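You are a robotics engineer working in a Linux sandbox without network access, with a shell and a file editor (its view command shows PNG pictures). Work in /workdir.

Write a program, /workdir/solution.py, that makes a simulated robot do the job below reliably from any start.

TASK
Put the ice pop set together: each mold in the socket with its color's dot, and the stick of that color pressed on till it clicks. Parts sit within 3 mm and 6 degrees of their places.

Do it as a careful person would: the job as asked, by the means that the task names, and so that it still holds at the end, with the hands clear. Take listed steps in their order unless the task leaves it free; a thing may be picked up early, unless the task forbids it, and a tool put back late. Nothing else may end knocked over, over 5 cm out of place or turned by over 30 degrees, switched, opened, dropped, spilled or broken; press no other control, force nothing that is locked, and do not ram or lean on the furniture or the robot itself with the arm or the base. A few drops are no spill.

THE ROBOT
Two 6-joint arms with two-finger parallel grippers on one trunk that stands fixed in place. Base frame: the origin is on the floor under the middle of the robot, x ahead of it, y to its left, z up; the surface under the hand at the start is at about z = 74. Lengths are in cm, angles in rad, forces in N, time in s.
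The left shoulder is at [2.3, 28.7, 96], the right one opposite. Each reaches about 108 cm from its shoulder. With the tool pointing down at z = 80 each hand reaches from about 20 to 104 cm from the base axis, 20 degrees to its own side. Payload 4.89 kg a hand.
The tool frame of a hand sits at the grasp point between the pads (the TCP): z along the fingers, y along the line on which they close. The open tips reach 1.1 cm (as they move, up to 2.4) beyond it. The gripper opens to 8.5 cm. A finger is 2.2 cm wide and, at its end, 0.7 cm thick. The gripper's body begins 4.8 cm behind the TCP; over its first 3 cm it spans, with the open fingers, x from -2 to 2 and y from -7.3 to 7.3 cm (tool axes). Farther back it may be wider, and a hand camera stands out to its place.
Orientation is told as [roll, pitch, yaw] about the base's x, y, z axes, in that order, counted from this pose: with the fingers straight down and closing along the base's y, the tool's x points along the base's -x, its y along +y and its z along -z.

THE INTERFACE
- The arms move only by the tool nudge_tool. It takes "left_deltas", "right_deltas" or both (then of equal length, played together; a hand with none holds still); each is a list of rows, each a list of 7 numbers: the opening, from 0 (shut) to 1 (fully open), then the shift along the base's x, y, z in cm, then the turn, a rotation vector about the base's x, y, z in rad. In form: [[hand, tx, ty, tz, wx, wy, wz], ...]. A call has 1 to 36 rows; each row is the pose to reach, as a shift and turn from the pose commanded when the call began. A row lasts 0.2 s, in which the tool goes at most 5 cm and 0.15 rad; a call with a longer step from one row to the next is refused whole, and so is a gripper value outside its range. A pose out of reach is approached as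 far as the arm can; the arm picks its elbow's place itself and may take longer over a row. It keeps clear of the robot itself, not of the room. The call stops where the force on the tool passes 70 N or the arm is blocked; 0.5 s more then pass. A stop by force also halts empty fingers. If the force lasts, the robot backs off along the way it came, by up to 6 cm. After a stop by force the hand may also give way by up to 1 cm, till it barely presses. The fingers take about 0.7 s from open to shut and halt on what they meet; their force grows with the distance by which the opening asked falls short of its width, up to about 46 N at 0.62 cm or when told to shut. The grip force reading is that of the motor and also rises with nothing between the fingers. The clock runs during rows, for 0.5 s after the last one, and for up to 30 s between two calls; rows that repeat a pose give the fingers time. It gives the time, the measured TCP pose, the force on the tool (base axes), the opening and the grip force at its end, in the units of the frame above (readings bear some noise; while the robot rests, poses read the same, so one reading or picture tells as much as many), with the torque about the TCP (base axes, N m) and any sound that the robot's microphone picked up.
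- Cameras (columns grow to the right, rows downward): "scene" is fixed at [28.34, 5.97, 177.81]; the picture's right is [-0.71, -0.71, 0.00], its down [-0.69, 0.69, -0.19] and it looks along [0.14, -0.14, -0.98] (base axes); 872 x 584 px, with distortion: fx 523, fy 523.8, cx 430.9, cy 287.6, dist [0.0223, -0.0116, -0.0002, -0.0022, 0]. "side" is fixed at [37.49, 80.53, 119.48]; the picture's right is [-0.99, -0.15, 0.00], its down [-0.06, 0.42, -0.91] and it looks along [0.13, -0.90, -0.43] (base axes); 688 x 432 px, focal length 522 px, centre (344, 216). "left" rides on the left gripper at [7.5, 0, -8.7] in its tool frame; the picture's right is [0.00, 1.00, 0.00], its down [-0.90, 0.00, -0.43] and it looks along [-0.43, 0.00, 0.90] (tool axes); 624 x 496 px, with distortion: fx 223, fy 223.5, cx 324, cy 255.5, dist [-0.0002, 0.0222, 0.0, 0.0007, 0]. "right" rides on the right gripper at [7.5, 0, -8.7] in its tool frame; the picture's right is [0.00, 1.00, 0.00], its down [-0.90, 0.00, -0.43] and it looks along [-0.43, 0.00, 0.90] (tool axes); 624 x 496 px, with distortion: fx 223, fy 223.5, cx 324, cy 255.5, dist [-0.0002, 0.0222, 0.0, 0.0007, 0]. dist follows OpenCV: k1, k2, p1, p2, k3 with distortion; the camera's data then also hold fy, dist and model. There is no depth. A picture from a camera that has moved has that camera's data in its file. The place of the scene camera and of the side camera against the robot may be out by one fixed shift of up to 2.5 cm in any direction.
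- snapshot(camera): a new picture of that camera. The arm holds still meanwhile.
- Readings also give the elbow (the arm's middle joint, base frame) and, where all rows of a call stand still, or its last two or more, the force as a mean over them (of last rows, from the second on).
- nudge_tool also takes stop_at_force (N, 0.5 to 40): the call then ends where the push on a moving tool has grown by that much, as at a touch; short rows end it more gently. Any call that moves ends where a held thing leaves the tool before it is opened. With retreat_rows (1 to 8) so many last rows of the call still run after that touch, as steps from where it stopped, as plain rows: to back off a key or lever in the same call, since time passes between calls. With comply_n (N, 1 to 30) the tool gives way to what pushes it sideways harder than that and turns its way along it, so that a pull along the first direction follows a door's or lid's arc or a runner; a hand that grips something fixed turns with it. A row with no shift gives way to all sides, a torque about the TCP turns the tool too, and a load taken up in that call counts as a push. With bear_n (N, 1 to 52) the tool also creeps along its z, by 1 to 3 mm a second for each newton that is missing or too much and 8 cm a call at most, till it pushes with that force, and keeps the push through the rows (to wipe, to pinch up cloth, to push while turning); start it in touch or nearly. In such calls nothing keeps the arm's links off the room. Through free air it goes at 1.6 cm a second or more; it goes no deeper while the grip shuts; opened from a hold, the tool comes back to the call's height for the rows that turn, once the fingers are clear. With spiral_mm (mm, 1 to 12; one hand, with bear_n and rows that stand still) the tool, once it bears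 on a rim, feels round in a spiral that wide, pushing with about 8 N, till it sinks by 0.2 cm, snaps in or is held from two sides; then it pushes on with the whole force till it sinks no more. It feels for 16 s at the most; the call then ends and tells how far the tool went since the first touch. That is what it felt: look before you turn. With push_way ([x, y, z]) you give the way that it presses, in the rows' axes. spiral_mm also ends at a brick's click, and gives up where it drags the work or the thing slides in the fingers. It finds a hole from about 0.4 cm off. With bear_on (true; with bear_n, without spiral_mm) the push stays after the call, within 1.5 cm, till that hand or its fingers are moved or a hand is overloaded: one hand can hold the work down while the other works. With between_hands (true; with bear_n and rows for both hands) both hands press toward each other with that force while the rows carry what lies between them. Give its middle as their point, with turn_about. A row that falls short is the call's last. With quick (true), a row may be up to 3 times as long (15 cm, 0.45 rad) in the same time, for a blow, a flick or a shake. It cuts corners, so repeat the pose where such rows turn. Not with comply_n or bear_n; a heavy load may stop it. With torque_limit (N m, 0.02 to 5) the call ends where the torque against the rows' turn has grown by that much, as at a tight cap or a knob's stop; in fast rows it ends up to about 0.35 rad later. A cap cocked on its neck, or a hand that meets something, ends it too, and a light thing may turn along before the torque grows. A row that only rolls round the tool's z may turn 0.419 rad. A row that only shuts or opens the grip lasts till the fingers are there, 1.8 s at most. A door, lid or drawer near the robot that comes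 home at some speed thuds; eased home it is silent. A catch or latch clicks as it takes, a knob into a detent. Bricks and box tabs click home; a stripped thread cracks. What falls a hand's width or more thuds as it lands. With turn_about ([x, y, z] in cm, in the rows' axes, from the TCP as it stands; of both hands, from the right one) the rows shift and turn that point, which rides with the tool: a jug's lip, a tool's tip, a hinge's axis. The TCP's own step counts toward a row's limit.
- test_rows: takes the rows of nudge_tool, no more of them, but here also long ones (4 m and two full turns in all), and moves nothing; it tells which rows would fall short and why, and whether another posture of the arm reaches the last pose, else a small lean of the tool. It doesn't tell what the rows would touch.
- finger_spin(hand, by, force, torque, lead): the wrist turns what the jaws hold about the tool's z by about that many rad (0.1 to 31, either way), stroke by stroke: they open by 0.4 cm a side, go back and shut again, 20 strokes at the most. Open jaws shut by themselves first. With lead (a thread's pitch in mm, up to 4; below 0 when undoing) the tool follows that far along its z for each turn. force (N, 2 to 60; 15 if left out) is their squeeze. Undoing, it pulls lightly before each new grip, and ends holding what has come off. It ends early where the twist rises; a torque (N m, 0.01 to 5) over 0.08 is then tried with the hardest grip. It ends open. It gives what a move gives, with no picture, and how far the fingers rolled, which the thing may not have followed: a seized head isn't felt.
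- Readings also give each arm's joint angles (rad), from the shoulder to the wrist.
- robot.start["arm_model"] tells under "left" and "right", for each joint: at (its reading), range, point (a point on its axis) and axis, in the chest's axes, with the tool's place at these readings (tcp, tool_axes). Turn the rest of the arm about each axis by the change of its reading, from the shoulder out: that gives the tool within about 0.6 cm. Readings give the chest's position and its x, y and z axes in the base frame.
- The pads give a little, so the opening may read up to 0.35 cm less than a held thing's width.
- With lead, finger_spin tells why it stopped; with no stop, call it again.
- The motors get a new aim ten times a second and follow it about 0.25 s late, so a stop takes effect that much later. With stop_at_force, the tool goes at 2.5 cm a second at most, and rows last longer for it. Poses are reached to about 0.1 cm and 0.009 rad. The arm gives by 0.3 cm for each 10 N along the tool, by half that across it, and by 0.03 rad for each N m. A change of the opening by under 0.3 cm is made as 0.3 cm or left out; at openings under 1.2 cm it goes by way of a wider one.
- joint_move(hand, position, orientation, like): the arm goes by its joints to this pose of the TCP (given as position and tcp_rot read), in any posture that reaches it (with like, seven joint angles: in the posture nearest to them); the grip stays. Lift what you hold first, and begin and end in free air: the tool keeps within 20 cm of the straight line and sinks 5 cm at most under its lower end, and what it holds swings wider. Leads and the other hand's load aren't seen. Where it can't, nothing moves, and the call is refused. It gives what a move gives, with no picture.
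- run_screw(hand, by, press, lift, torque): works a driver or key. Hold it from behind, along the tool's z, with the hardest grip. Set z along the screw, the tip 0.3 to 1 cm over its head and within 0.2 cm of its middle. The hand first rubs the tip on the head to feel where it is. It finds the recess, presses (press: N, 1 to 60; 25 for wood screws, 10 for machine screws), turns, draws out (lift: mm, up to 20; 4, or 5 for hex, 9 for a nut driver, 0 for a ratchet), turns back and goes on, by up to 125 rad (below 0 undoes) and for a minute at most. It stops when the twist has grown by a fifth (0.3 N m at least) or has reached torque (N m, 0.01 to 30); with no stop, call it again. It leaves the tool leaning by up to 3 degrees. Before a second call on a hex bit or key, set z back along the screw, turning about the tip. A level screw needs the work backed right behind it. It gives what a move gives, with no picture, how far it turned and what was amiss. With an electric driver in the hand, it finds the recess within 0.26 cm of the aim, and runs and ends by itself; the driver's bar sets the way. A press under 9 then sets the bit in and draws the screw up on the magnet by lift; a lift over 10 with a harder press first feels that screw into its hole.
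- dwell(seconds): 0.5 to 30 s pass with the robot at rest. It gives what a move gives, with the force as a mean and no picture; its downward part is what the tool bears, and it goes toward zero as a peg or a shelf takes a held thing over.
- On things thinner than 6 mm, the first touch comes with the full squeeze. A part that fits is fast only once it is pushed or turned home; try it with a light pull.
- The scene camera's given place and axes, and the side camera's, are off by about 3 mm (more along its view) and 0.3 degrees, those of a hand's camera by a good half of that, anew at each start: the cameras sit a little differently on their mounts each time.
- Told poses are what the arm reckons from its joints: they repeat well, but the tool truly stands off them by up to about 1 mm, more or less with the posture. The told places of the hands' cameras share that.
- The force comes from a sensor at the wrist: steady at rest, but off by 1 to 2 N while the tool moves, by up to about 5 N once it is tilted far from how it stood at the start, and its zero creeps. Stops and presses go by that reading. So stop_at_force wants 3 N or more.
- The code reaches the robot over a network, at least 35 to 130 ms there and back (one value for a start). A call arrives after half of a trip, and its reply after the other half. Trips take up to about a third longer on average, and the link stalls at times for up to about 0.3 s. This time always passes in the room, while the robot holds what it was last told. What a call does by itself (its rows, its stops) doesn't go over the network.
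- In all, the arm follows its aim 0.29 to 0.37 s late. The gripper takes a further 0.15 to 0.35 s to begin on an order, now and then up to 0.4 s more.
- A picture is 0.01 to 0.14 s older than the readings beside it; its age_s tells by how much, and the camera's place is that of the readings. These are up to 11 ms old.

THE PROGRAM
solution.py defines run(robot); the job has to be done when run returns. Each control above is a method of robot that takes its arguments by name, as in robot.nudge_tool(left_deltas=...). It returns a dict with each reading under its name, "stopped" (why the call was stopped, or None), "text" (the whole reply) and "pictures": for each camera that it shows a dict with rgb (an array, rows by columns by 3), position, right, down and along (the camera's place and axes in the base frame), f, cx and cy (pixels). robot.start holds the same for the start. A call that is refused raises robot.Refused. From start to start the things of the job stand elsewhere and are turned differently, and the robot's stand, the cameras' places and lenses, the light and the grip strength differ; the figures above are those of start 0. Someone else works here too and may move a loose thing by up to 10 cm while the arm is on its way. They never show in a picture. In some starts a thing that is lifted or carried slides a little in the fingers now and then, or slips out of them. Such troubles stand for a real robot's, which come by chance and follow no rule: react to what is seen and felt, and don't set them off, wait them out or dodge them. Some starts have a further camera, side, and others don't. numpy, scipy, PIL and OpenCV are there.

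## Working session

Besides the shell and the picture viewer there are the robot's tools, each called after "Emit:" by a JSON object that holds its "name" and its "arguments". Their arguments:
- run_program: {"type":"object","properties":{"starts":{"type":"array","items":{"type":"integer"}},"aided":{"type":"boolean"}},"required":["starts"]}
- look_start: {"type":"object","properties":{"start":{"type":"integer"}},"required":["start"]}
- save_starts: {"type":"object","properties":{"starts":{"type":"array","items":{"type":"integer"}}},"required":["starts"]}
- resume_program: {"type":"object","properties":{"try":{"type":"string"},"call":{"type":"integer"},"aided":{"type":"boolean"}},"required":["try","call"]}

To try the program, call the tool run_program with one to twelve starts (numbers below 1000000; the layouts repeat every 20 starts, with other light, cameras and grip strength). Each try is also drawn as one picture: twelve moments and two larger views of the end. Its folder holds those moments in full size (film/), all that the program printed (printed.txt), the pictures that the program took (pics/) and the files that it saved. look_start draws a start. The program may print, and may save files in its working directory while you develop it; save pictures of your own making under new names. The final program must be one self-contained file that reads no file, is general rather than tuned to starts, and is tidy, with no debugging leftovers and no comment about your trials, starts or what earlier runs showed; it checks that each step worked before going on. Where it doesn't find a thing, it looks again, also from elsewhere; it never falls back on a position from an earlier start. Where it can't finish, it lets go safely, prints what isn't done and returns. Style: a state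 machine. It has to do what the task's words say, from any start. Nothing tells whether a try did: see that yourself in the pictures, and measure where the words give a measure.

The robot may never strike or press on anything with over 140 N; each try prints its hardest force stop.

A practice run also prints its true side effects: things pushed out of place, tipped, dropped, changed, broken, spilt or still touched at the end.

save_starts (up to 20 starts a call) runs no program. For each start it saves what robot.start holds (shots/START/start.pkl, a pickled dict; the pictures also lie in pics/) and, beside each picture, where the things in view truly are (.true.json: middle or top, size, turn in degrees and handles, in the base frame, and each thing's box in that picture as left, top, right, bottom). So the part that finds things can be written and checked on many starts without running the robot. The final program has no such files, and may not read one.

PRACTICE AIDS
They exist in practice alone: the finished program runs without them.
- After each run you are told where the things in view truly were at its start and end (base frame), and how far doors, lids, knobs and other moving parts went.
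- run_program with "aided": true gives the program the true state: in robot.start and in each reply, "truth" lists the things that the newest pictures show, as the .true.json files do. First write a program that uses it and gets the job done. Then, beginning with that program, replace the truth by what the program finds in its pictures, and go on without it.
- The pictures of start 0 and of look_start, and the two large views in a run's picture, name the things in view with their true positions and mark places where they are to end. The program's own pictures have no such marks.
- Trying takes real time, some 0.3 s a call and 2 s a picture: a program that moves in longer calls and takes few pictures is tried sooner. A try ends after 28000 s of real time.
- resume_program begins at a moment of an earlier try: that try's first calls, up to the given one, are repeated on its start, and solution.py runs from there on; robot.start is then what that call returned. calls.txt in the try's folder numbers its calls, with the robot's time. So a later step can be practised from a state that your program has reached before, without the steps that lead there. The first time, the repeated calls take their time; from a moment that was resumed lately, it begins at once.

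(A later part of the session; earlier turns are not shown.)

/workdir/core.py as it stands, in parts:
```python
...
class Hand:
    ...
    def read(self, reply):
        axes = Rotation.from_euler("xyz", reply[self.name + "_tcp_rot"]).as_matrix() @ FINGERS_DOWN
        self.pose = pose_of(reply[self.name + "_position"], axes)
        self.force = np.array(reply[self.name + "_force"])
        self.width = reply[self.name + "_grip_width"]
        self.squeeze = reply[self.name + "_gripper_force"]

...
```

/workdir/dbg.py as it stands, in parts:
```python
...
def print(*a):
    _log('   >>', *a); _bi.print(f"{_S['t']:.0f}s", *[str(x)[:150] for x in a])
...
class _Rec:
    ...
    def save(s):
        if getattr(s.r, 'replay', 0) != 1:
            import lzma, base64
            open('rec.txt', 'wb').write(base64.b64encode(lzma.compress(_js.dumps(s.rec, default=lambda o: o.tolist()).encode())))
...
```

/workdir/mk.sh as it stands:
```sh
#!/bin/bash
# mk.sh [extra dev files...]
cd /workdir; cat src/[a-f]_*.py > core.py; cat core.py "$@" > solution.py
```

```bash
cd /workdir && cat src/e_plan.py
```

```text
# ---------------------------------------------------------------------------------- planning

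HOVER_HEIGHT = TABLE + 22


class Use(enum.Enum):
    """What a grip is good for; the value is its cost."""
    FIT = 0
    HAND_OVER = 1
    SET_ASIDE = 4
    DRAG = 9


@dataclass(frozen=True)
class Grip:
    """A way to hold a part: a point on its axis lies bite behind the finger tips."""
    use: Use
    along: float
    bite: float
    width: float
    squeeze: float
    roll: float = 0.0
    cost: float = 0.0


TOP_GRIP = {MOLD: Grip(Use.FIT, MOLD_HEIGHT, 2.2, 4.1, 3.6), STICK: Grip(Use.FIT, 0.35, -0.3, 1.2, 0)}
SIDE_GRIPS = {
    MOLD: [Grip(use, along, bite, width, width - 0.6, cost=cost + extra)
           for use, along, width, cost in ((Use.HAND_OVER, 2.3, 3.2, 0), (Use.HAND_OVER, 1.4, 3.2, 0.3),
                                           (Use.SET_ASIDE, 4.5, 3.5, 0), (Use.SET_ASIDE, 7.0, 3.9, 0.3))
           for bite, extra in ((1.0, 0), (0.5, 1.0))],
    STICK: [Grip(Use.HAND_OVER, along, bite, width, 0, roll, cost + extra)
            for along, bite, cost in ((-3.2, 1.1, 0), (-4.3, 1.1, 0.3), (-2.4, 0.7, 0.4))
            for width, roll, extra in ((0.4, 0, 0), (1.1, np.pi / 2, 0.4))]
    + [Grip(Use.SET_ASIDE, along, bite, width, 0, roll, cost)
       for along, bite, cost in ((2.5, 0.9, 0), (3.5, 0.5, 0.3)) for width, roll in ((1.2, 0), (2.1, np.pi / 2))]}

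# The ways to lay a part down, as (tilt, roll, cost), in degrees.
RESTS = {MOLD: ((0, 0, 0), (87, 0, 0), (87, 180, 0)),
         STICK: ((106, 0, 0), (106, 180, 0), (112, 90, 0), (112, -90, 0), (0, 0, 8),
                 (73, 0, 3), (73, 180, 3), (70, 90, 3), (70, -90, 3))}


@dataclass
class Grasp:
    """How a hand goes for a part: with a grip, or with shut fingers that drag it by a stroke."""
    hand: Hand
    use: Use
    tool: np.ndarray
    opening: float
    grip: Grip = None
    part_in_tool: np.ndarray = None
    stroke: np.ndarray = None


def grip_pose(grip, z, y):
    """The tool's pose in the part's frame."""
    axes = axes_of(z, y)
    return pose_of(grip.along * Z - (tip_reach(grip.width) - grip.bite) * axes[:, 2], axes)


def top_grips(shape):
    count = 24 if shape.round_about_z else 2
    return [grip_pose(TOP_GRIP[shape], -Z, turn(2 * np.pi * k / count * Z) @ Y) for k in range(count)]


def tilt_of(tool):
    return angle_between(tool[:3, 2], -Z)


def lowest_point(tool, boxes):
    return placed(tool, np.vstack(box_pieces(boxes)))[:, 2].min()


def hover_for(tool):
    return backed(tool, max(7.0, (HOVER_HEIGHT - tool[2, 3]) / -tool[2, 2]))


def strain(hand, poses):
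    """A cost for the arm's postures at these poses; infinite where one is out of reach."""
    margin = min(hand.arm.margin(pose) for pose in poses)
    return np.inf if margin < 0.08 else 3 * max(0.0, 0.5 - margin)


def effort(hand, pose):
    """A small cost for the way from where the hand is to the pose."""
    here, there = hand.arm.posture(hand.aim), hand.arm.posture(pose)
    twist = 0 if here is None or there is None else abs(here[5] - there[5])
    return 0.004 * distance_between(hand.aim, pose) + 0.06 * twist


def novelty(hand, tool, near):
    """A cost for giving up the grasp that was planned before, if there is one."""
    return 0.6 * (near is not None and (hand is not near.hand or np.linalg.norm(step_between(near.tool, tool)[3:]) > 0.2))


def cheapest(options, extra_cost):
    """The option of least cost among (cost, option) pairs; extra_cost is asked only where it can matter."""
    best, least = None, np.inf
    for cost, option in sorted(options, key=lambda item: item[0]):
        if cost >= least:
            break
        cost += extra_cost(option)
        if cost < least:
            best, least = option, cost
    return best


class Planner:
    """Chooses grasps, meeting places and routes that keep the hands clear of everything."""

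    def __init__(self, world, hands):
        self.world, self.hands = world, hands

    def clearance(self, hand, tool, boxes, cloud):
        """The least distance of the hand and its arm from the cloud and the walls."""
        links = hand.arm.links(tool)
        tall = cloud[cloud[:, 2] > links[:, 2].min() - LINK_RADIUS - 3]
        gaps = [box_distance(boxes, tool, cloud), self.world.wall_distance(links) - LINK_RADIUS - 1,
                self.world.wall_distance(placed(tool, np.vstack(box_pieces(boxes)))) - 1]
        if len(tall):
            gaps.append(np.linalg.norm(tall[:, None] - links, axis=2).min() - LINK_RADIUS)
        return min(gaps)

    def crowding(self, hand, tool, boxes, cloud, wanted=1.0):
        """A cost for having less than the wanted clearance; infinite where something is touched."""
        if lowest_point(tool, boxes) < TABLE + 0.25:
            return np.inf
        gap = self.clearance(hand, tool, boxes, cloud)
        return np.inf if gap < 0.15 * wanted else 5 * max(0.0, 1 - gap / wanted) ** 2

    def raised(self, part, tool, part_in_tool):
        """The tool's pose lifted until the part is above everything on the table."""
        return shifted(tool, (self.world.clear_height(part) - part.shape.lowest(tool @ part_in_tool)) * Z)

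    def fitting_pose(self, hand, part, part_in_tool):
        """The part's final pose, turned as suits this hand best, or None if the hand can't get there."""
        goal = self.world.goal(part)
        cloud = self.world.cloud((part, self.world.molds[part.colour]))
        boxes = gripper_boxes(TOP_GRIP[part.shape].width + 1.4)
        options = []
        for half_turn in (0, np.pi):
            for yaw in (0, 0.35, -0.35, 0.7, -0.7) if part.shape.round_about_z else (0,):
                pose = goal @ pose_of(np.zeros(3), turn((half_turn + yaw) * Z))
                tool = pose @ np.linalg.inv(part_in_tool)
                outboard = tool[:3, 0] @ (goal - self.world.stand.pose)[:3, 3] > 0
                cost = strain(hand, [tool, self.raised(part, tool, part_in_tool)]) + 2 * abs(yaw) + 0.5 * outboard
                options.append((cost + 2 * effort(hand, tool), (pose, tool)))
        best = cheapest(options, lambda option: self.crowding(hand, option[1], boxes, cloud, 0.6))
        return None if best is None else best[0]

    def fitters(self, part):
        """The hands that could put the part in its place as things stand."""
        world = self.world
        if world.blockers(part) or (part.shape is STICK and not world.molds[part.colour].fitted):
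            return []
        upright = np.linalg.inv(top_grips(part.shape)[0])
        return [hand for hand in self.hands if self.fitting_pose(hand, part, upright) is not None]

    def holds(self, part):
        """Yields (grip, tool pose, the part's pose in the tool once the pads have set it straight, cost)."""
        shape, down = part.shape, -part.pose[2, :3]
        for tool in top_grips(shape):
            yield TOP_GRIP[shape], part.pose @ tool, np.linalg.inv(tool), 0.0
        for grip in SIDE_GRIPS[shape]:
            if shape.round_about_z:
                level = np.arctan2(down[1], down[0])
                rolls = [(level + k * np.pi / 12, 0) for k in range(24)]
            else:
                rolls = itertools.product((grip.roll, grip.roll + np.pi), (0, 0.25, -0.25, 0.5, -0.5))
            for roll, skew in rolls:
                straight = turn(-skew * Z)
                y = turn((roll + skew) * Z) @ Y
                if abs(y @ down) > 0.65:
                    continue
                for lean in (0, 0.25, -0.25, 0.5, -0.5, 0.8, -0.8):
                    tool = grip_pose(grip, turn(lean * y) @ (down - y * (y @ down)), y)
                    slant = angle_between(tool[:3, 2], -Z)
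                    if (1.3 if grip.use is Use.HAND_OVER else 0.7) < slant < 2.45:
                        cost = grip.cost + 4 * skew ** 2 + 0.3 * (tool[2, 0] < 0) + 2 * max(0.0, 1.55 - slant)
                        yield grip, part.pose @ tool, np.linalg.inv(pose_of(np.zeros(3), straight) @ tool), cost

    def grasp(self, part, near=None):
        """The best way to take the part from where it is, or None; near asks for one like that grasp."""
        fitters, options = self.fitters(part), []
        for grip, tool, part_in_tool, cost in self.holds(part):
            if tilt_of(tool) > 0.85:
                continue
            for hand in self.hands:
                use = grip.use if (hand if grip.use is Use.FIT else hand.other) in fitters else Use.SET_ASIDE
                if use is Use.SET_ASIDE and grip is TOP_GRIP[STICK]:
                    continue
                total = (cost + use.value + 3 * tilt_of(tool) ** 2 + strain(hand, [tool, hover_for(tool)])
                         + effort(hand, tool) + 0.01 * np.linalg.norm(tool[:3, 3] - hand.arm.base))
                if total < np.inf:
                    total += novelty(hand, tool, near)
                    options += [(total + extra, Grasp(hand, use, tool, grip.width + room, grip, part_in_tool))
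                                for room, extra in ((1.9, 0), (1.1, 0.5))]
        cloud, own = self.world.cloud((part,)), placed(part.pose, part.shape.surface)

        def crowding(grasp):
            if box_distance(gripper_boxes(grasp.opening), grasp.tool, own) < 0.2:
                return np.inf
            return self.crowding(grasp.hand, grasp.tool, gripper_boxes(grasp.opening, grasp.grip.width), cloud)

        return cheapest(options, crowding)

    def drag(self, part, near=None):
        """The best way to roll or slide the part into the open under the shut finger tips, or None."""
        cloud, own = self.world.cloud((part,)), placed(part.pose, part.shape.surface)
        middle, axis = placed(part.pose, part.shape.middle), part.pose[:3, 2]
        top = own[np.argmax(own[:, 2] - 0.3 * np.linalg.norm((own - middle)[:, :2], axis=1))]
        around, boxes, options = cKDTree(cloud), gripper_boxes(0), []
        for bearing in np.arctan2(axis[1], axis[0]) + np.arange(12) * np.pi / 6:
            way = turn(bearing * Z) @ X
            room = np.mean([min(around.query(own[::5] + length * way)[0].min(), 3) for length in (1.5, 3, 4.5)])
            for hand, side, behind, ahead, across in itertools.product(self.hands, (1, -1), (1.4, 0.8, 0.2),
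                                                                       (0, 0.3), (0, 0.45, -0.45)):
                axes = axes_of(-Z - ahead * way - across * np.cross(Z, way), side * np.cross(Z, way))
                tool = pose_of(top - behind * way - tip_reach(0) * axes[:, 2], axes)
                tool = shifted(tool, (top[2] - lowest_point(tool, boxes)) * Z)
                stroke = way * (1.8 if ahead else 1.7 * (behind + 1.1))
                cost = (2 * (3 - room) + abs(way @ axis) - 0.4 * np.linalg.norm(stroke) + 3 * tilt_of(tool) ** 2
                        + strain(hand, [tool, hover_for(tool)]) + effort(hand, tool) + novelty(hand, tool, near))
                options.append((cost, Grasp(hand, Use.DRAG, tool, 0, stroke=stroke)))
        return cheapest(options, lambda drag: sum(self.crowding(drag.hand, tool, boxes, cloud)
                                                  for tool in (drag.tool, shifted(drag.tool, drag.stroke))))

    def meeting(self, giver):
        """The giver's tool pose for a hand-over and the taker's grip in the part's frame, or None."""
        part, taker = giver.part, giver.other
        cloud = self.world.cloud((part,))
        giver_grip = np.linalg.inv(giver.part_in_tool)
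        slant = angle_between(giver_grip[:3, 2], -Z)
        options = []
        for x, y, bearing, share, roll in itertools.product((52, 44, 60), (0, -10, 10), (0, 0.45, -0.45),
                                                            (0.5, 0.38, 0.62), (0, 0.5, -0.5)):
            up = turn(bearing * Z) @ (np.sin(share * slant) * taker.side * Y + np.cos(share * slant) * Z)
            axes = axes_of(up, -Z) @ turn(roll * Z) @ axes_of(Z, giver_grip[:3, 2]).T
            pose = shifted(pose_of([x, y, CLEAR_HEIGHT + 3.5], axes), -axes @ part.shape.middle)
            tool = pose @ giver_grip
            cost = (strain(giver, [tool, backed(tool, 8)]) + 0.01 * abs(x - 52) + 0.01 * abs(y)
                    + 0.5 * abs(bearing) + 2 * abs(share - 0.5) + abs(roll))
            for grip in top_grips(part.shape)[::2 if part.shape.round_about_z else 1]:
                options.append((cost + 0.6 * (1 - (pose @ grip)[2, 0]), (tool, grip, pose @ grip)))
        giver_boxes = gripper_boxes(giver.width + 1.6)
        taker_boxes = gripper_boxes(TOP_GRIP[part.shape].width + 2)
        giver_points = surface_points(box_pieces(giver_boxes), 0.8)

        def crowding(option):
            tool, _, taker_tool = option
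            cost = strain(taker, [taker_tool, backed(taker_tool, 14)])
            if cost == np.inf or box_distance(taker_boxes, taker_tool, placed(tool, giver_points)) < 0.3:
                return np.inf
            return (cost + self.crowding(giver, tool, giver_boxes, cloud, 4)
                    + self.crowding(taker, taker_tool, taker_boxes, cloud, 4))

        best = cheapest(options, crowding)
        return None if best is None else best[:2]

    def free_spots(self, without):
        """(cost, x, y) for bare places on the table that both hands reach."""
        cloud = self.world.cloud(without)[::3, :2]
        for x, y in itertools.product(range(39, 76, 4), range(-26, 27, 4)):
            room = np.linalg.norm(cloud - (x, y), axis=1).min()
            reach = max(np.linalg.norm(hand.arm.base[:2] - (x, y)) for hand in self.hands)
            if room > 6.5:
                yield 0.6 * max(0.0, 12 - room) + 0.3 * max(0.0, reach - 76), x, y

    def parking_place(self, hand):
        """The tool's pose with which the held part rests on a free spot, or None."""
        part, here = hand.part, hand.pose[:3, 3]
        spots = sorted((cost + 0.02 * np.hypot(x - here[0], y - here[1]), x, y) for cost, x, y in self.free_spots((part,)))
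        options = []
        for (cost, x, y), (tilt, roll, extra) in itertools.product(spots[:5], RESTS[part.shape]):
            for axes in attitudes_of(tilt, roll, 12):
                tool = hand.tool_for(part.shape.resting(x, y, axes))
                if tilt_of(tool) < 0.9:
                    options.append((cost + extra + 3 * tilt_of(tool) ** 2 + effort(hand, tool)
                                    + strain(hand, [tool, at_height(tool, HOVER_HEIGHT + 3)]), tool))
        cloud, boxes = self.world.cloud((part,)), gripper_boxes(hand.width + 1.6)
        return cheapest(options, lambda tool: self.crowding(hand, tool, boxes, cloud, 2))

    def route(self, hand, start, target):
        """Poses from start to target, over the things and round the leaflet if need be, or None."""
        cloud, boxes = self.world.cloud((hand.part,)), gripper_boxes(max(hand.width, hand.opening))
        if hand.part is not None:
            held = placed(hand.part_in_tool, hand.part.shape.vertices)
            boxes = np.r_[boxes, [[held.min(axis=0), held.max(axis=0)]]]
        wanted = min(1.8, *(self.clearance(hand, pose, boxes, cloud) - 0.3 for pose in (start, target)))
        for lift, limit in itertools.product((0, 4, 9), (np.inf, 72, 62, 52)):
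            via = [shifted(pose, lift * Z - max(0.0, pose[0, 3] - limit) * X) for pose in (start, target)]
            stops = [start, *(pose for pose, end in zip(via, (start, target)) if distance_between(pose, end)), target]
            legs = [hand.swing(a, b) for a, b in zip(stops, stops[1:])]
            if all(leg is not None for leg in legs):
                poses = [pose for leg in legs for pose in leg]
                if all(hand.arm.margin(pose) > 0.02 and self.clearance(hand, pose, boxes, cloud) >= wanted for pose in poses):
                    return poses
        return None

    @staticmethod
    def separation(hand, poses, other_pose):
        """The least gap between the hand's arm at these poses and the other arm at its pose."""
        def balls(arm, pose):
            return np.r_[arm.links(pose), placed(pose, [[0, 0, -3], [0, 0, -11], [5, 0, -10]])]

        own = np.vstack([balls(hand.arm, pose) for pose in poses])
        return np.linalg.norm(own[:, None] - balls(hand.other.arm, other_pose), axis=2).min() - 2 * LINK_RADIUS

    def waiting_pose(self, hand, poses):
        """A pose for the hand that leaves room for the other one at these poses."""
        cloud, boxes = self.world.cloud((hand.part,)), gripper_boxes(FULL_OPENING)
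        options = []
        for x, y in itertools.product((38, 48, 58, 68), (26, 33, 40, 47)):
            pose = pose_of([x, hand.side * y, HOVER_HEIGHT + 8], FINGERS_DOWN)
            gap = self.separation(hand.other, poses, pose)
            options.append((0.3 * max(0.0, 16 - gap) + effort(hand, pose) + strain(hand, [pose]), pose))
        return cheapest(options, lambda pose: self.crowding(hand, pose, boxes, cloud, 4))
```

```bash
cd /workdir && cat src/f_job.py; cat dbg.py
```

```text
# ----------------------------------------------------------------------------- state machine

MOST_STEPS = 600
MOST_TRIES = 12
MOST_TROUBLES = 6
MOST_PUSH = 54
LOOKOUTS = (((50, 24, 0.0), (62, 22, 0.6)), ((44, 8, 0.0), (66, 30, 0.25)),
            ((38, 36, 0.0), (70, 6, 0.2)), ((36, 14, -0.3), (60, 42, 0.3)))


class State(enum.Enum):
    SURVEY = enum.auto()
    CALIBRATE = enum.auto()
    CHOOSE = enum.auto()
    APPROACH = enum.auto()
    CLOSE_IN = enum.auto()
    PICK = enum.auto()
    DRAG = enum.auto()
    HAND_OVER = enum.auto()
    SET_ASIDE = enum.auto()
    CARRY = enum.auto()
    INSERT = enum.auto()
    PRESS = enum.auto()
    RELEASE = enum.auto()
    RECOVER = enum.auto()
    SQUARE = enum.auto()
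    INSPECT = enum.auto()
    DONE = enum.auto()


class Job:
    """The state machine: each state is a method that returns the next state."""

    def __init__(self, robot):
        self.robot = robot
        self.hands = []
        self.hands += [Hand(robot, name, self.hands) for name in ("left", "right")]
        self.world = World()
        self.planner = Planner(self.world, self.hands)
        self.survey_views = []
        self.hand = self.part = self.grasp = self.view = self.goal = None
        self.looks = self.misses = 0

    def run(self):
        state, troubles = State.SURVEY, 0
        for _ in range(MOST_STEPS):
            if state is State.DONE or troubles > MOST_TROUBLES:
                break
            try:
                state = getattr(self, state.name.lower())()
                troubles *= state not in (State.APPROACH, State.CARRY)
            except (Trouble, ValueError, cv2.error) as trouble:
                print(f"{state.name.lower()}: {trouble}")
                state, troubles = State.RECOVER, troubles + 1
        self.finish()

    # Looking and moving

    def look(self, hand):
        return View(self.robot.snapshot(camera=hand.name)["pictures"][hand.name], hand)

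    def rise(self, hand):
        """Lifts the hand until neither it nor its part can meet what stands on the table."""
        lowest, wanted = lowest_point(hand.aim, gripper_boxes(hand.width)), CLEAR_HEIGHT
        if hand.part is not None:
            lowest = min(lowest, hand.part.shape.lowest(hand.aim @ hand.part_in_tool))
            wanted = self.world.clear_height(hand.part)
        if wanted - lowest > 0.5:
            hand.slide(shifted(hand.aim, (wanted - lowest) * Z))

    def travel(self, hand, target, opening=None, make_room=True):
        """Takes the hand over the table to the target, moving the other hand out of the way first."""
        self.rise(hand)
        route = self.planner.route(hand, hand.aim, target)
        if route is None:
            raise Trouble(f"the {hand.name} hand has no clear way to its aim")
        if make_room and self.planner.separation(hand, route, hand.other.aim) < 6:
            self.stand_by(hand.other, route)
        if opening is not None:
            hand.opening = opening
        hand.follow(route)

    def stand_by(self, hand, poses):
        target = self.planner.waiting_pose(hand, poses)
        if target is None:
            raise Trouble(f"the {hand.name} hand has no place to wait")
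        self.travel(hand, target, make_room=False)

    def overview(self, hands, search):
        """Pictures of the table from high up; each further search looks from other places."""
        views = []
        for hand in hands:
            for x, y, pitch in LOOKOUTS[search % len(LOOKOUTS)]:
                pose = pose_of([x, hand.side * y, TABLE + 35], turn(-pitch * Y) @ FINGERS_DOWN)
                if strain(hand, [pose]) < np.inf and self.planner.route(hand, at_height(hand.aim, pose[2, 3]), pose):
                    self.travel(hand, pose, FULL_OPENING if hand.part is None else None)
                    views.append(self.look(hand))
        return views

    def sight_part(self, hand, views):
        """Measures how the part sits in the hand, however far it has slid."""
        part, evidence = hand.part, self.world.evidence(hand.part, views)
        best, least = None, FAIR_FIT
        for pitch, drop in ((0, 0), (0.25, 0), (-0.25, 0), (0, 1.0), (0.55, 0), (-0.55, 0)):
            start = hand.pose @ pose_of(drop * Z, turn(pitch * Y)) @ hand.part_in_tool
            pose = fit_outline(evidence, start, held_prior(hand))
            error = misfit(evidence, pose) + 0.015 * bool(pitch or drop)
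            if error < least:
                best, least = pose, error
            if least < GOOD_FIT / 4:
                break
        if best is None:
            raise Trouble(f"the {part.name} can't be made out in the {hand.name} hand")
        hand.hold(part, np.linalg.inv(hand.pose) @ best)

    def sight_stand(self, hand, view):
        """Measures the stand; tells whether the view showed it, and else searches for it."""
        world = self.world
        if world.track_stand([view]) or world.find_stand([view]):
            return True
        self.rise(hand)
        for search in range(MOST_SEARCHES):
            if world.find_stand(self.overview([hand.other, hand][:1 + (search > 0)], search)):
                return False
        raise Trouble("the stand can't be found")

    def sight_mold(self, mold, view):
        """Measures a mold in its socket; tells whether it sits there."""
        mold.pose = self.world.goal(mold)
        return self.world.refine(mold, view, 0.06, 0.03) and self.world.seated(mold)

    def sight_pop(self, colour, view):
        """Tells whether the view shows this colour's mold in its socket with the stick on it."""
        mold, stick = self.world.molds[colour], self.world.sticks[colour]
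        goal = pose_of(placed(self.world.goal(mold), MOLD_HEIGHT * Z), self.world.stand.pose[:3, :3])
        pop = Thing(colour + " pop", POP, colour, goal)
        return self.world.refine(pop, view, 0.1, 0.02, (mold, stick)) and distance_between(pop.pose, goal) < 0.5

    def stand_views(self, hand, stations):
        """Pictures of the stand from those of the stations (yaw, height) that the hand can take."""
        views, boxes = [], gripper_boxes(FULL_OPENING)
        for yaw, height in stations:
            axes = turn((yaw - 0.5 * hand.side) * Z) @ FINGERS_DOWN
            pose = pose_of(self.world.stand.pose[:3, 3] - 5 * axes[:, 0] + height * Z, axes)
            if strain(hand, [pose]) + self.planner.crowding(hand, pose, boxes, self.world.cloud(), 4) < 3:
                self.travel(hand, pose, FULL_OPENING)
                views.append(self.look(hand))
        return views

    # States

    def survey(self):
        """Looks the table over: at first for everything, then from elsewhere for what is still missing."""
        world, missing = self.world, self.world.missing()
        search = min((thing.searches for thing in missing), default=0)
        for thing in missing:
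            thing.searches += 1
        views = self.overview(self.hands, search)
        if not world.slots:
            self.survey_views += views
            world.find_walls(self.survey_views)
            world.find_leaflet(self.survey_views)
        if world.stand.pose is None or not world.track_stand(views):
            world.find_stand(views)
        if world.stand.pose is None:
            return State.SURVEY if world.stand in world.missing() else State.DONE
        for thing in (world.block, *world.parts):
            if not thing.fitted and (thing in missing or search == 0):
                world.locate(thing, views)
        for thing in world.known():
            thing.searches = 0
        return State.CHOOSE if world.slots else State.CALIBRATE

    def calibrate(self):
        """Looks at the stand with each hand from several sides, to learn where its camera sits."""
        world, seen = self.world, []
        for hand in self.hands:
            views = self.stand_views(hand, ((-1.5, 19), (0, 32), (0, 19), (1.5, 19)))
            if len(views) > 1:
                pose, met, visible, change = track(stand_features, world.stand.pose, views,
                                                   world.hiding(views, world.stand), (7, 4, 2.5), calibrate=True)
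                if met > 0.7 * visible:
                    hand.mount = hand.mount @ change
                    world.move_stand(pose)
                    seen += views
        world.stand.tries += 1
        if (seen or world.stand.tries > 2) and world.read_dots(seen or self.survey_views):
            return State.CHOOSE
        return State.SURVEY if world.stand.tries < MOST_SEARCHES else State.DONE

    def choose(self):
        """Picks the next part: the molds first, then the sticks; failing that, one to be moved aside."""
        world, planner = self.world, self.planner
        if world.missing():
            return State.SURVEY
        for mold in world.molds.values():
            mold.fitted |= world.seated(mold)
        loose = [part for part in world.parts if not part.fitted and part.pose is not None and part.tries < MOST_TRIES]
        ready = [part for part in loose if planner.fitters(part)]
        in_the_way = [part for part in loose if part not in ready and world.by_the_stand(part)]
        turns = [(part, plan) for parts in ([part for part in ready if part.shape is MOLD], ready, in_the_way)
                 for plan in (planner.grasp, planner.drag) for part in parts]
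        for part, plan in dict.fromkeys(turns):
            self.grasp = plan(part)
            if self.grasp is not None:
                self.part, self.looks = part, 0
                part.tries += 1
                return State.APPROACH
        for stick in world.sticks.values():
            if stick.jostled and stick.tries < MOST_TRIES and planner.fitters(stick):
                self.part = stick
                stick.tries += 1
                return State.SQUARE
        return State.INSPECT

    def replan(self, view):
        """Settles the grasp anew by what the view shows; gives the step from the one before."""
        part, before = self.part, self.grasp
        self.world.notice(view, (part,))
        self.grasp = self.planner.grasp(part, before) or self.planner.drag(part, before)
        if self.grasp is None:
            raise Trouble(f"there is no clear way to the {part.name}")
        return step_between(before.tool, self.grasp.tool) if self.grasp.hand is before.hand else np.full(6, np.inf)

    def approach(self):
        """Hovers over the part and looks at it and at what is near it."""
        self.hand = self.grasp.hand
        self.looks += 1
        if self.looks > 5:
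            raise Trouble(f"the {self.part.name} does not look the same twice")
        self.travel(self.hand, hover_for(self.grasp.tool), self.grasp.opening)
        self.view = self.look(self.hand)
        if not self.world.locate(self.part, [self.view]):
            raise Trouble(f"the {self.part.name} is not where it was")
        step = self.replan(self.view)
        return State.CLOSE_IN if np.linalg.norm(step[:3]) < 3 and np.linalg.norm(step[3:]) < 0.6 else State.APPROACH

    def close_in(self):
        """Looks once more from close by, and sets the hand right before the part."""
        hand = self.hand
        hand.opening = self.grasp.opening
        hand.slide(backed(self.grasp.tool, 6))
        view = self.look(hand)
        views = [self.view, view]
        if not self.world.locate(self.part, views) or not (self.looks > 2 or self.world.confirmed(self.part, views)):
            return State.APPROACH
        step = self.replan(view)
        if np.linalg.norm(step[:3]) > 3 or np.linalg.norm(step[3:]) > 0.3:
            return State.APPROACH
        hand.opening = self.grasp.opening
        hand.slide(backed(self.grasp.tool, 4.5))
        return State.DRAG if self.grasp.use is Use.DRAG else State.PICK

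    def pick(self):
        """Takes the part and lifts it."""
        hand, grasp = self.hand, self.grasp
        self.close_on(hand, grasp.tool, grasp.grip)
        hand.hold(self.part, grasp.part_in_tool)
        hand.slide(shifted(hand.aim, 2 * Z), 1.0)
        self.rise(hand)
        self.misses = 0
        return {Use.FIT: State.CARRY, Use.HAND_OVER: State.HAND_OVER, Use.SET_ASIDE: State.SET_ASIDE}[grasp.use]

    def close_on(self, hand, tool, grip):
        """Feels its way to the tool pose and shuts the fingers on the part."""
        if hand.feel(tool, 7) and distance_between(hand.pose, tool) > 0.5:
            raise Trouble(f"the {hand.name} hand touched something on its way to the {self.part.name}")
        opening = hand.opening
        hand.set_opening(grip.squeeze)
        if not hand.grips or hand.width > grip.width + 0.6:
            hand.set_opening(opening)
            raise Trouble(f"the {hand.name} hand did not get the {self.part.name}")

    def drag(self):
        """Rolls a part that can't be gripped where it lies into the open, under the finger tips."""
        hand, part, drag = self.hand, self.part, self.grasp
        hand.slide(shifted(drag.tool, 1.2 * Z), 1.5)
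        if hand.feel(shifted(drag.tool, -0.8 * Z), 3.5):
            hand.send(hand.line(shifted(hand.aim, drag.stroke), 0.25), bear_n=4)
            hand.aim = hand.pose
        hand.slide(shifted(hand.aim, 2 * Z), 1.0)
        self.rise(hand)
        self.world.locate(part, [self.look(hand)])
        return State.CHOOSE

    def hand_over(self):
        """Passes the part to the other hand, which takes it by its upper end."""
        giver, taker, part = self.hand, self.hand.other, self.part
        top = TOP_GRIP[part.shape]
        meeting = self.planner.meeting(giver)
        if meeting is None:
            return State.SET_ASIDE
        tool, grip = meeting
        self.travel(giver, tool)
        self.travel(taker, backed(part.pose @ grip, 14), top.width + 2, make_room=False)
        for distance in (6.5, 4.8):
            before = part.pose @ grip
            taker.slide(backed(before, distance))
            self.sight_part(giver, [self.look(giver), self.look(taker)])
            if part.shape.round_about_z:
                grip = grip_pose(top, -Z, before[:3, 1] @ part.pose[:3, :3])
            step = step_between(before, part.pose @ grip)
            if np.linalg.norm(step[:3]) < 1 and np.linalg.norm(step[3:]) < 0.15:
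                break
        taker.slide(backed(part.pose @ grip, 4.8))
        self.close_on(taker, part.pose @ grip, top)
        taker.hold(part, np.linalg.inv(grip))
        self.hand = taker
        giver.release(giver.width + 1.6)
        giver.slide(backed(giver.aim, 9))
        return State.CARRY

    def set_aside(self):
        """Lays the part on a free spot, from where either hand can take it."""
        self.sight_part(self.hand, [self.look(self.hand)])
        self.put_down(self.hand)
        return State.CHOOSE

    def put_down(self, hand):
        """Lays the held part down, on a free spot if there is one, and looks where it lies."""
        part, tool = hand.part, self.planner.parking_place(hand)
        if tool is not None:
            self.travel(hand, self.planner.raised(part, tool, hand.part_in_tool))
            hand.slide(shifted(tool, 2 * Z))
        self.let_go(hand)
        self.rise(hand)
        self.world.locate(part, [self.look(hand)])

    def carry(self):
        """Brings the part over its place and finds the stand from there."""
        hand, part, stand = self.hand, self.part, self.world.stand
        for _ in range(4):
            self.goal = self.planner.fitting_pose(hand, part, hand.part_in_tool)
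            if self.goal is None or self.world.blockers(part):
                return State.SET_ASIDE
            self.travel(hand, self.planner.raised(part, hand.tool_for(self.goal), hand.part_in_tool))
            view, before = self.look(hand), stand.pose
            if self.sight_stand(hand, view):
                self.sight_part(hand, [view])
                self.world.notice(view, (part,))
                if distance_between(before, stand.pose) < 2 and before[:3, 0] @ stand.pose[:3, 0] > 0.98:
                    return State.SET_ASIDE if self.world.blockers(part) else State.INSERT
        raise Trouble("the stand does not stay in its place")

    def over_goal(self, height):
        """The tool's pose with the part so far above its place, by the newest measurements."""
        goal = self.world.goal(self.part)
        if self.part.shape.round_about_z:
            goal = pose_of(goal[:3, 3], self.goal[:3, :3])
        elif goal[:3, 0] @ self.goal[:3, 0] < 0:
            goal = goal @ pose_of(np.zeros(3), turn(np.pi * Z))
        return self.hand.tool_for(shifted(goal, height * Z))

    def insert(self):
        """Measures part and place from close by, then lowers the part until it seats."""
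        hand, part, world = self.hand, self.part, self.world
        mold, before = world.molds[part.colour], world.goal(part)
        if part is mold:
            mouth = rim = SOCKET_TOP - PLATE_TOP
            hand.slide(self.over_goal(mouth + 1.5))
        else:
            mouth, rim = BLADE_LENGTH, 0.7
            lookout = self.over_goal(mouth + 5)
            hand.slide(shifted(lookout, -2.5 * lookout[:3, 0]))
        view = self.look(hand)
        self.sight_part(hand, [view])
        if not world.track_stand([view]) or distance_between(before, world.goal(part)) > 1.5:
            return self.missed("the stand is not where it was")
        if part is not mold:
            if not self.sight_mold(mold, view):
                if not self.misses:
                    return self.missed(f"the {mold.name} is not plain to see")
                mold.fitted, mold.pose = False, None
                raise Trouble(f"the {mold.name} no longer sits in its socket")
            hand.slide(self.over_goal(mouth + 3))

        hand.clicked = False
        hand.slide(self.over_goal(mouth + 0.8))
        touched = hand.feel(self.over_goal(-0.7), 5)
        if self.misses and hand.grips and abs(self.height_left() - rim) < 0.3:
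            hand.send([hand.aim] * 2, bear_n=9, spiral_mm=4)
            hand.aim = hand.pose
        if not hand.grips:
            raise Trouble(f"the {part.name} slipped out of the {hand.name} hand")
        if not hand.clicked and (not touched or self.height_left() > 0.9):
            return self.missed(f"the {part.name} stopped {self.height_left():.2f} cm above its seat")
        return State.RELEASE if part is mold else State.PRESS

    def height_left(self):
        return self.part.pose[2, 3] - self.world.goal(self.part)[2, 3]

    def missed(self, reason):
        print(f"insert: {reason}")
        self.misses += 1
        if self.misses > 3:
            raise Trouble(f"the {self.part.name} does not go in")
        self.rise(self.hand)
        return State.CARRY

    def press(self):
        """Pushes the stick on, step by step, until it clicks."""
        hand = self.hand
        rest, idle = hand.aim, hand.force[2]
        for _ in range(12):
            if hand.clicked or hand.force[2] - idle > MOST_PUSH:
                break
            stride = 0.45 if hand.force[2] - idle < MOST_PUSH - 14 else 0.25
            if hand.send(hand.line(shifted(hand.aim, -stride * Z), 0.25), loaded=True):
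                break
        hand.send(hand.line(at_height(hand.aim, min(rest[2, 3], hand.pose[2, 3] + 0.15)), 0.6), loaded=True)
        return State.RELEASE if hand.clicked else self.missed(f"the {self.part.name} did not click")

    def release(self):
        """Lets go of the seated part; a stick has clicked, and a mold is checked from above."""
        hand, part, world = self.hand, self.part, self.world
        hand.release(TOP_GRIP[part.shape].width + 1.4)
        part.fitted, part.jostled, part.pose = True, False, world.goal(part)
        hand.aim = hand.pose
        hand.slide(shifted(hand.aim, 5 * Z), 2.0)
        hand.slide(shifted(at_height(hand.aim, HOVER_HEIGHT), -2 * hand.aim[:3, 0]))
        view = self.look(hand)
        if self.sight_stand(hand, view) and part.shape is MOLD and not self.sight_mold(part, view):
            part.fitted, part.pose = False, None
            raise Trouble(f"the {part.name} does not sit in its socket")
        return State.CHOOSE

    def recover(self):
        """Frees both hands. A lost part has to be found again, and it may have hit the pops."""
        for hand in self.hands:
            hand.aim = hand.pose
            if hand.part is not None and not hand.grips:
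                hand.part.pose = None
                hand.release(hand.width + 2)
                for stick in self.world.sticks.values():
                    stick.jostled = stick.fitted
        for hand in sorted(self.hands, key=lambda hand: hand.part is not None):
            if hand.part is None and distance_between(hand.pose, hand.other.pose) < 12:
                hand.slide(backed(hand.aim, 9))
            self.rise(hand)
        for hand in self.hands:
            if hand.part is not None:
                self.put_down(hand)
        return State.CHOOSE if self.world.slots else State.SURVEY

    def square(self):
        """Turns a pop back in line by its handle, until the pads lie on the handle's flat faces."""
        stick, grip, handle = self.part, TOP_GRIP[STICK], top_grips(STICK)[0]
        hand = self.hand = min(self.planner.fitters(stick), key=lambda hand: effort(hand, stick.pose @ handle))
        handle = np.linalg.inv(stick.pose) @ self.planner.fitting_pose(hand, stick, np.linalg.inv(handle)) @ handle
        self.travel(hand, backed(stick.pose @ handle, 10), grip.width + 2)
        if not self.sight_stand(hand, self.look(hand)):
            return State.CHOOSE
        tool = stick.pose @ handle
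        hand.slide(backed(tool, 5))
        if hand.feel(tool, 7) and distance_between(hand.pose, tool) > 0.5:
            raise Trouble(f"the {hand.name} hand touched something on its way to the {stick.name}")
        twisted = max((nudged(tool, np.r_[np.zeros(5), angle]) for angle in (1.3, -1.3)), key=hand.arm.margin)
        for _ in range(3):
            hand.set_opening(0)
            if abs(hand.width - grip.width) < 0.12:
                return State.RELEASE
            hand.slide(twisted)
            hand.set_opening(grip.width + 2)
            hand.slide(tool)
        raise Trouble(f"the {stick.name} can't be set straight")

    def inspect(self):
        """Looks at the set from several sides; a pop that no picture shows in its place is not done."""
        world = self.world
        doubtful = {colour for colour, stick in world.sticks.items() if stick.fitted}
        for hand, yaw in itertools.product((self.hand, self.hand.other) if doubtful else (), (0, 1.2, -1.2)):
            for view in self.stand_views(hand, [(yaw, 27)]):
                if self.sight_stand(hand, view):
                    doubtful = {colour for colour in doubtful if not self.sight_pop(colour, view)}
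            if not doubtful:
                break
        for colour in doubtful:
            world.sticks[colour].fitted, world.sticks[colour].tries = False, MOST_TRIES
        return State.DONE

    def finish(self):
        """Takes the hands clear and says what is not done."""
        middle = pose_of([52, 0, HOVER_HEIGHT], FINGERS_DOWN)
        for hand in self.hands:
            try:
                if hand.part is not None:
                    self.let_go(hand)
                self.stand_by(hand, [middle])
            except Trouble as trouble:
                print(f"finish: {trouble}")
        undone = [part.name + " (may be askew)" * part.jostled for part in self.world.parts
                  if part.jostled or not part.fitted]
        print("Not done: " + ", ".join(undone) if undone else "The ice pop set is put together.")

    def let_go(self, hand):
        """Lowers the held part where it is until it touches, and opens the fingers."""
        hand.feel(shifted(hand.aim, (TABLE - 1 - hand.part.shape.lowest(hand.part_pose())) * Z), 4)
        hand.release(hand.width + 1.6)
        hand.slide(backed(hand.aim, 4))


def run(robot):
    Job(robot).run()


# ======== development only ========
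import json as _js, time as _time, traceback as _tb, os as _os
np.set_printoptions(precision=2, suppress=True, linewidth=200)
import builtins as _bi
_LOG = []
def _log(*a):
    if not _LOG: _LOG.append(open(_os.environ.get('LOGFILE', 'log.txt'), 'w'))
    _bi.print(*a, file=_LOG[0]); _LOG[0].flush()
def print(*a):
    _log('   >>', *a); _bi.print(f"{_S['t']:.0f}s", *[str(x)[:150] for x in a])
_S = {'truth': {}, 't': 0, 'n': 0}
class _Rec:
    def __init__(s, robot):
        s.r = robot; s.start = robot.start; s.Refused = robot.Refused
        s.rec = []
        s.keep('start', {}, robot.start)
    def keep(s, name, kw, r):
        for t in r.get('truth', []): _S['truth'][t['name'].replace('ice pop ', '')] = t
        _S['t'] = r.get('time_s', _S['t'])
        if r.get('heard'): _log('      heard', r['heard'])
        if r.get('stopped') and 'as much as was asked' not in r['stopped']: _log('      stopped', r['stopped'][:110])
        r = {k: v for k, v in r.items() if k != 'text' and 'elbow' not in k and 'joint' not in k}
        r['pictures'] = {c: {**p, 'rgb': None} for c, p in r.get('pictures', {}).items()}
        if 'truth' in r: r['truth'] = [{k: v for k, v in t.items() if k in ('name', 'centre', 'tilt', 'turn', 'turned', 'yaw')} for t in r['truth']]
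        s.rec.append((name, {k: (len(v) if k.endswith('deltas') else v) for k, v in kw.items()}, r))
    def save(s):
        if getattr(s.r, 'replay', 0) != 1:
            import lzma, base64
            open('rec.txt', 'wb').write(base64.b64encode(lzma.compress(_js.dumps(s.rec, default=lambda o: o.tolist()).encode())))
    def __getattr__(s, name):
        def call(**kw):
            r = getattr(s.r, name)(**kw); _S['n'] += 1; s.keep(name, kw, r); return r
        return call
def _err(th):
    t = _S['truth'].get(th.name)
    if th.pose is None: return f'{th.name}: None'
    c = placed(th.pose, th.shape.middle); tilt = np.degrees(angle_between(th.pose[:3, 2], Z))
    s = f'{th.name}: {c} tilt {tilt:.0f}'
    if t: s += f" err {c - t['centre']} {tilt - t['tilt']:.1f}"
    return s
def _wrap(name):
    f = getattr(Job, name)
    def g(self):
        t0 = _time.process_time(); n0 = _S['n']
        try:
            r = f(self)
        finally:
            h = self.hand
            x = ''
            if name == 'survey':
                x = ''.join('\n     ' + _err(t) for t in (self.world.stand, self.world.leaflet, self.world.block, *self.world.parts) if not t.fitted) + f'\n     walls {self.world.right_wall} {self.world.back_wall}'
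            elif name == 'calibrate':
                x = ' '.join(f'{step_between(np.eye(4), h.mount) * [10, 10, 10, 1e3, 1e3, 1e3]}' for h in self.hands) + _err(self.world.stand) + str(self.world.slots)
            elif name in ('choose', 'approach', 'close_in', 'drag') and self.grasp:
                g_ = self.grasp; x = f'{_err(self.part)} | {g_.hand.name} {g_.use.name} along {g_.grip and g_.grip.along} open {g_.opening:.1f} tilt {np.degrees(tilt_of(g_.tool)):.0f}'
            elif self.part is not None:
                x = f'{h.name} w {h.width} F {h.force} {_err(self.part)}'
                if h.part is not None: x += f' in-tool {h.part_in_tool[:3, 3]} {np.degrees(h.part_in_tool[:2, 2])}'
            _log(f"[{_S['t']:.0f}s #{n0}-{_S['n']} cpu {_time.process_time() - t0:.1f}] {name} {x}")
        return r
    setattr(Job, name, g)
for _st in State:
    if _st is not State.DONE: _wrap(_st.name.lower())
def run(robot):
    rec = _Rec(robot); j = Job(rec); _S['job'] = j
    try: j.run()
    finally: rec.save()
    print('end', _S['t'], 'calls', _S['n'], 'cpu', _time.process_time())
```

```bash
cd /workdir && ./mk.sh && awk 'length>120 {print FILENAME":"FNR": "length}' src/*.py; cat > unused.py <<'E'
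import ast,re,collections
s=open('core.py').read(); t=ast.parse(s)
defs=[]
for n in ast.walk(t):
    if isinstance(n,(ast.FunctionDef,ast.ClassDef)): defs.append(n.name)
    if isinstance(n,ast.Assign):
        for x in n.targets:
            for y in ast.walk(x):
                if isinstance(y,ast.Name) and isinstance(y.ctx,ast.Store): defs.append(y.id)
                if isinstance(y,ast.Attribute) and isinstance(y.ctx,ast.Store): defs.append(y.attr)
    if isinstance(n,(ast.Import,ast.ImportFrom)):
        defs+= [a.asname or a.name for a in n.names]
loads=collections.Counter()
for n in ast.walk(t):
    if isinstance(n,ast.Name) and isinstance(n.ctx,ast.Load): loads[n.id]+=1
    if isinstance(n,ast.Attribute) and isinstance(n.ctx,ast.Load): loads[n.attr]+=1
print(sorted({d for d in defs if not loads[d]}))
# unused locals / args
for f in ast.walk(t):
    if isinstance(f,ast.FunctionDef):
        st={n.id for n in ast.walk(f) if isinstance(n,ast.Name) and isinstance(n.ctx,ast.Store)}|{a.arg for a in f.args.args}
        ld={n.id for n in ast.walk(f) if isinstance(n,ast.Name) and isinstance(n.ctx,ast.Load)}
        u=st-ld-{'_','self'}
        if u: print(f.name,u)
E
python3 unused.py; ls runs | tail -5; ls runs/* | tail -30
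```

```text
src/b_robot.py:196: 121
src/c_vision.py:89: 122
src/d_world.py:33: 121
src/d_world.py:154: 123
src/e_plan.py:96: 122
src/e_plan.py:275: 123
src/e_plan.py:299: 126
['_', '__init__', 'approach', 'carry', 'choose', 'close_in', 'hand_over', 'insert', 'inspect', 'pick', 'press', 'recover', 'set_aside', 'square', 'survey']
leaflet_features {'pose'}
notice {'beside'}
019_start115
019_start116
019_start117
019_start118
019_start119

runs/019_start117:
calls.txt
film
film.png
log.txt
pics
printed.txt
rec.txt
solution.py

runs/019_start118:
calls.txt
film
film.png
log.txt
pics
printed.txt
rec.txt
solution.py

runs/019_start119:
calls.txt
film
film.png
log.txt
pics
printed.txt
rec.txt
solution.py
```

View /workdir/runs/019_start116/film.png

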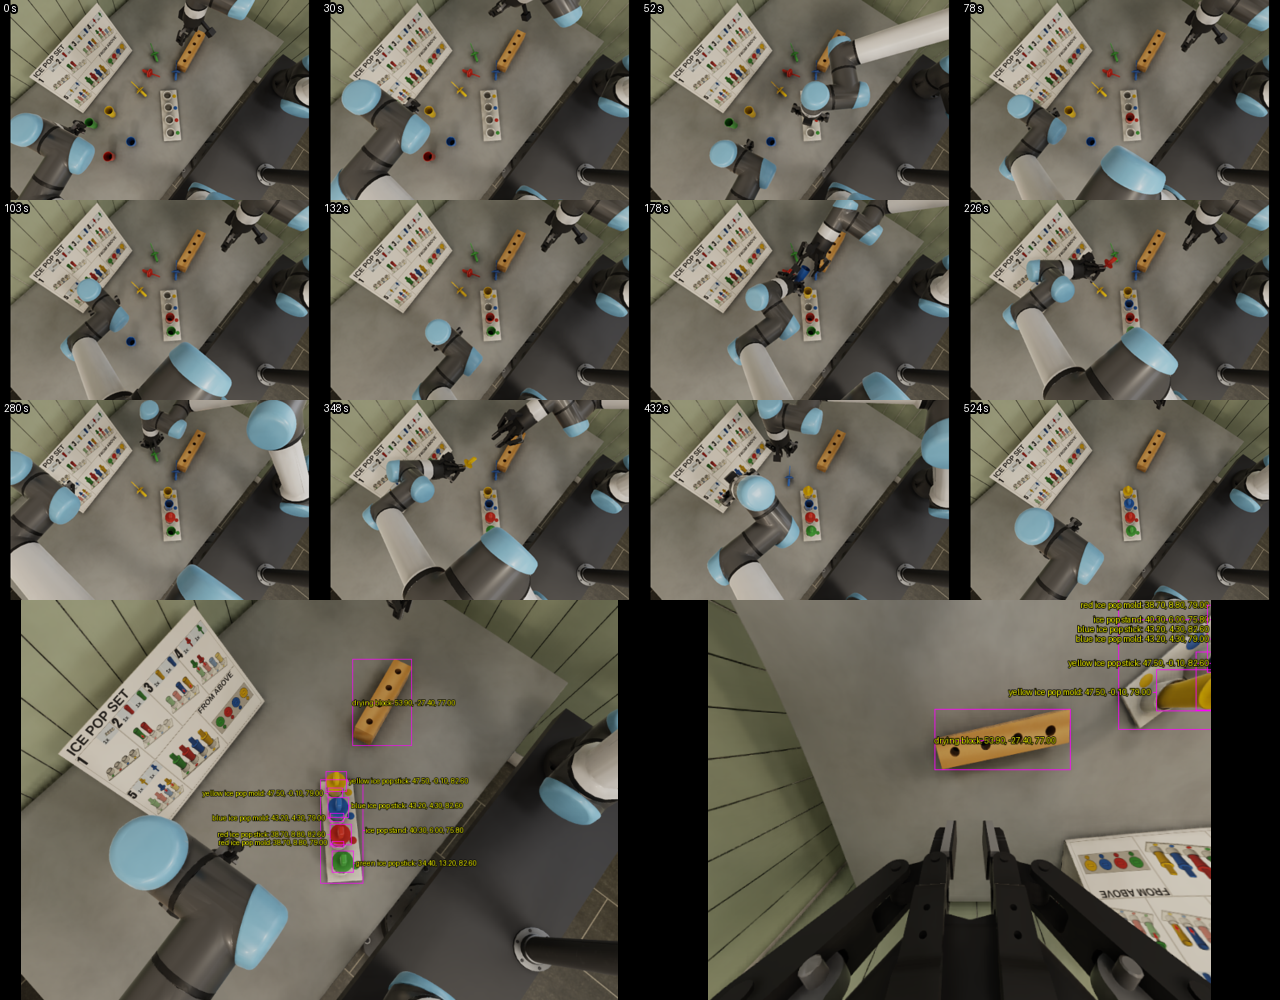

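```bash
cd /workdir && cat runs/019_start116/printed.txt; cat runs/019_start110/printed.txt; for d in runs/019_*; do tail -1 $d/printed.txt; done
```

```text
133s pick: the blue mold slipped out of the left hand
419s pick: the blue stick slipped out of the right hand
524s The ice pop set is put together.
524s end 523.5 calls 340 cpu 35.070859822
158s hand_over: the red stick slipped out of the left hand
387s The ice pop set is put together.
387s end 386.8 calls 274 cpu 26.078110095
387s end 386.8 calls 274 cpu 26.078110095
392s end 392.1 calls 256 cpu 18.906800036
352s end 352.1 calls 250 cpu 22.130484647
380s end 380.4 calls 248 cpu 18.865989025
347s end 346.6 calls 241 cpu 20.650106668
386s end 386.1 calls 249 cpu 21.204839172
524s end 523.5 calls 340 cpu 35.070859822
385s end 385.0 calls 252 cpu 20.004530422
382s end 382.5 calls 260 cpu 19.742816055
415s end 415.1 calls 263 cpu 27.121913663
```

```bash
cd /workdir && python3 -c "
from PIL import Image
im=Image.open('runs/019_start116/film/'+sorted(__import__('os').listdir('runs/019_start116/film'))[0]); print(im.size, sorted(__import__('os').listdir('runs/019_start116/film')))
im=Image.open('start0/pics/000_scene.png'); print(im.size)
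"; ls runs/019_start116/pics | head
```

```text
(640, 400) ['00_0s.png', '01_30s.png', '02_52s.png', '03_78s.png', '04_103s.png', '05_132s.png', '06_178s.png', '07_226s.png', '08_280s.png', '09_348s.png', '10_432s.png', '11_524s.png']
(872, 584)
000_left.json
000_left.png
000_right.json
000_right.png
000_scene.json
000_scene.png
000_side.json
000_side.png
002_left.json
002_left.png
```

```bash
cd /workdir && python3 -c "
from PIL import Image
im=Image.open('runs/019_start116/pics/000_scene.png').convert('RGB')
im=im.crop((50,0,400,340)).rotate(-48,resample=Image.BICUBIC,expand=True); im=im.resize((im.width*3,im.height*3),Image.LANCZOS); im=im.crop((100,300,1400,1150)); im.save('v/leaflet_check.png')
"
```

```text
(no output)
```

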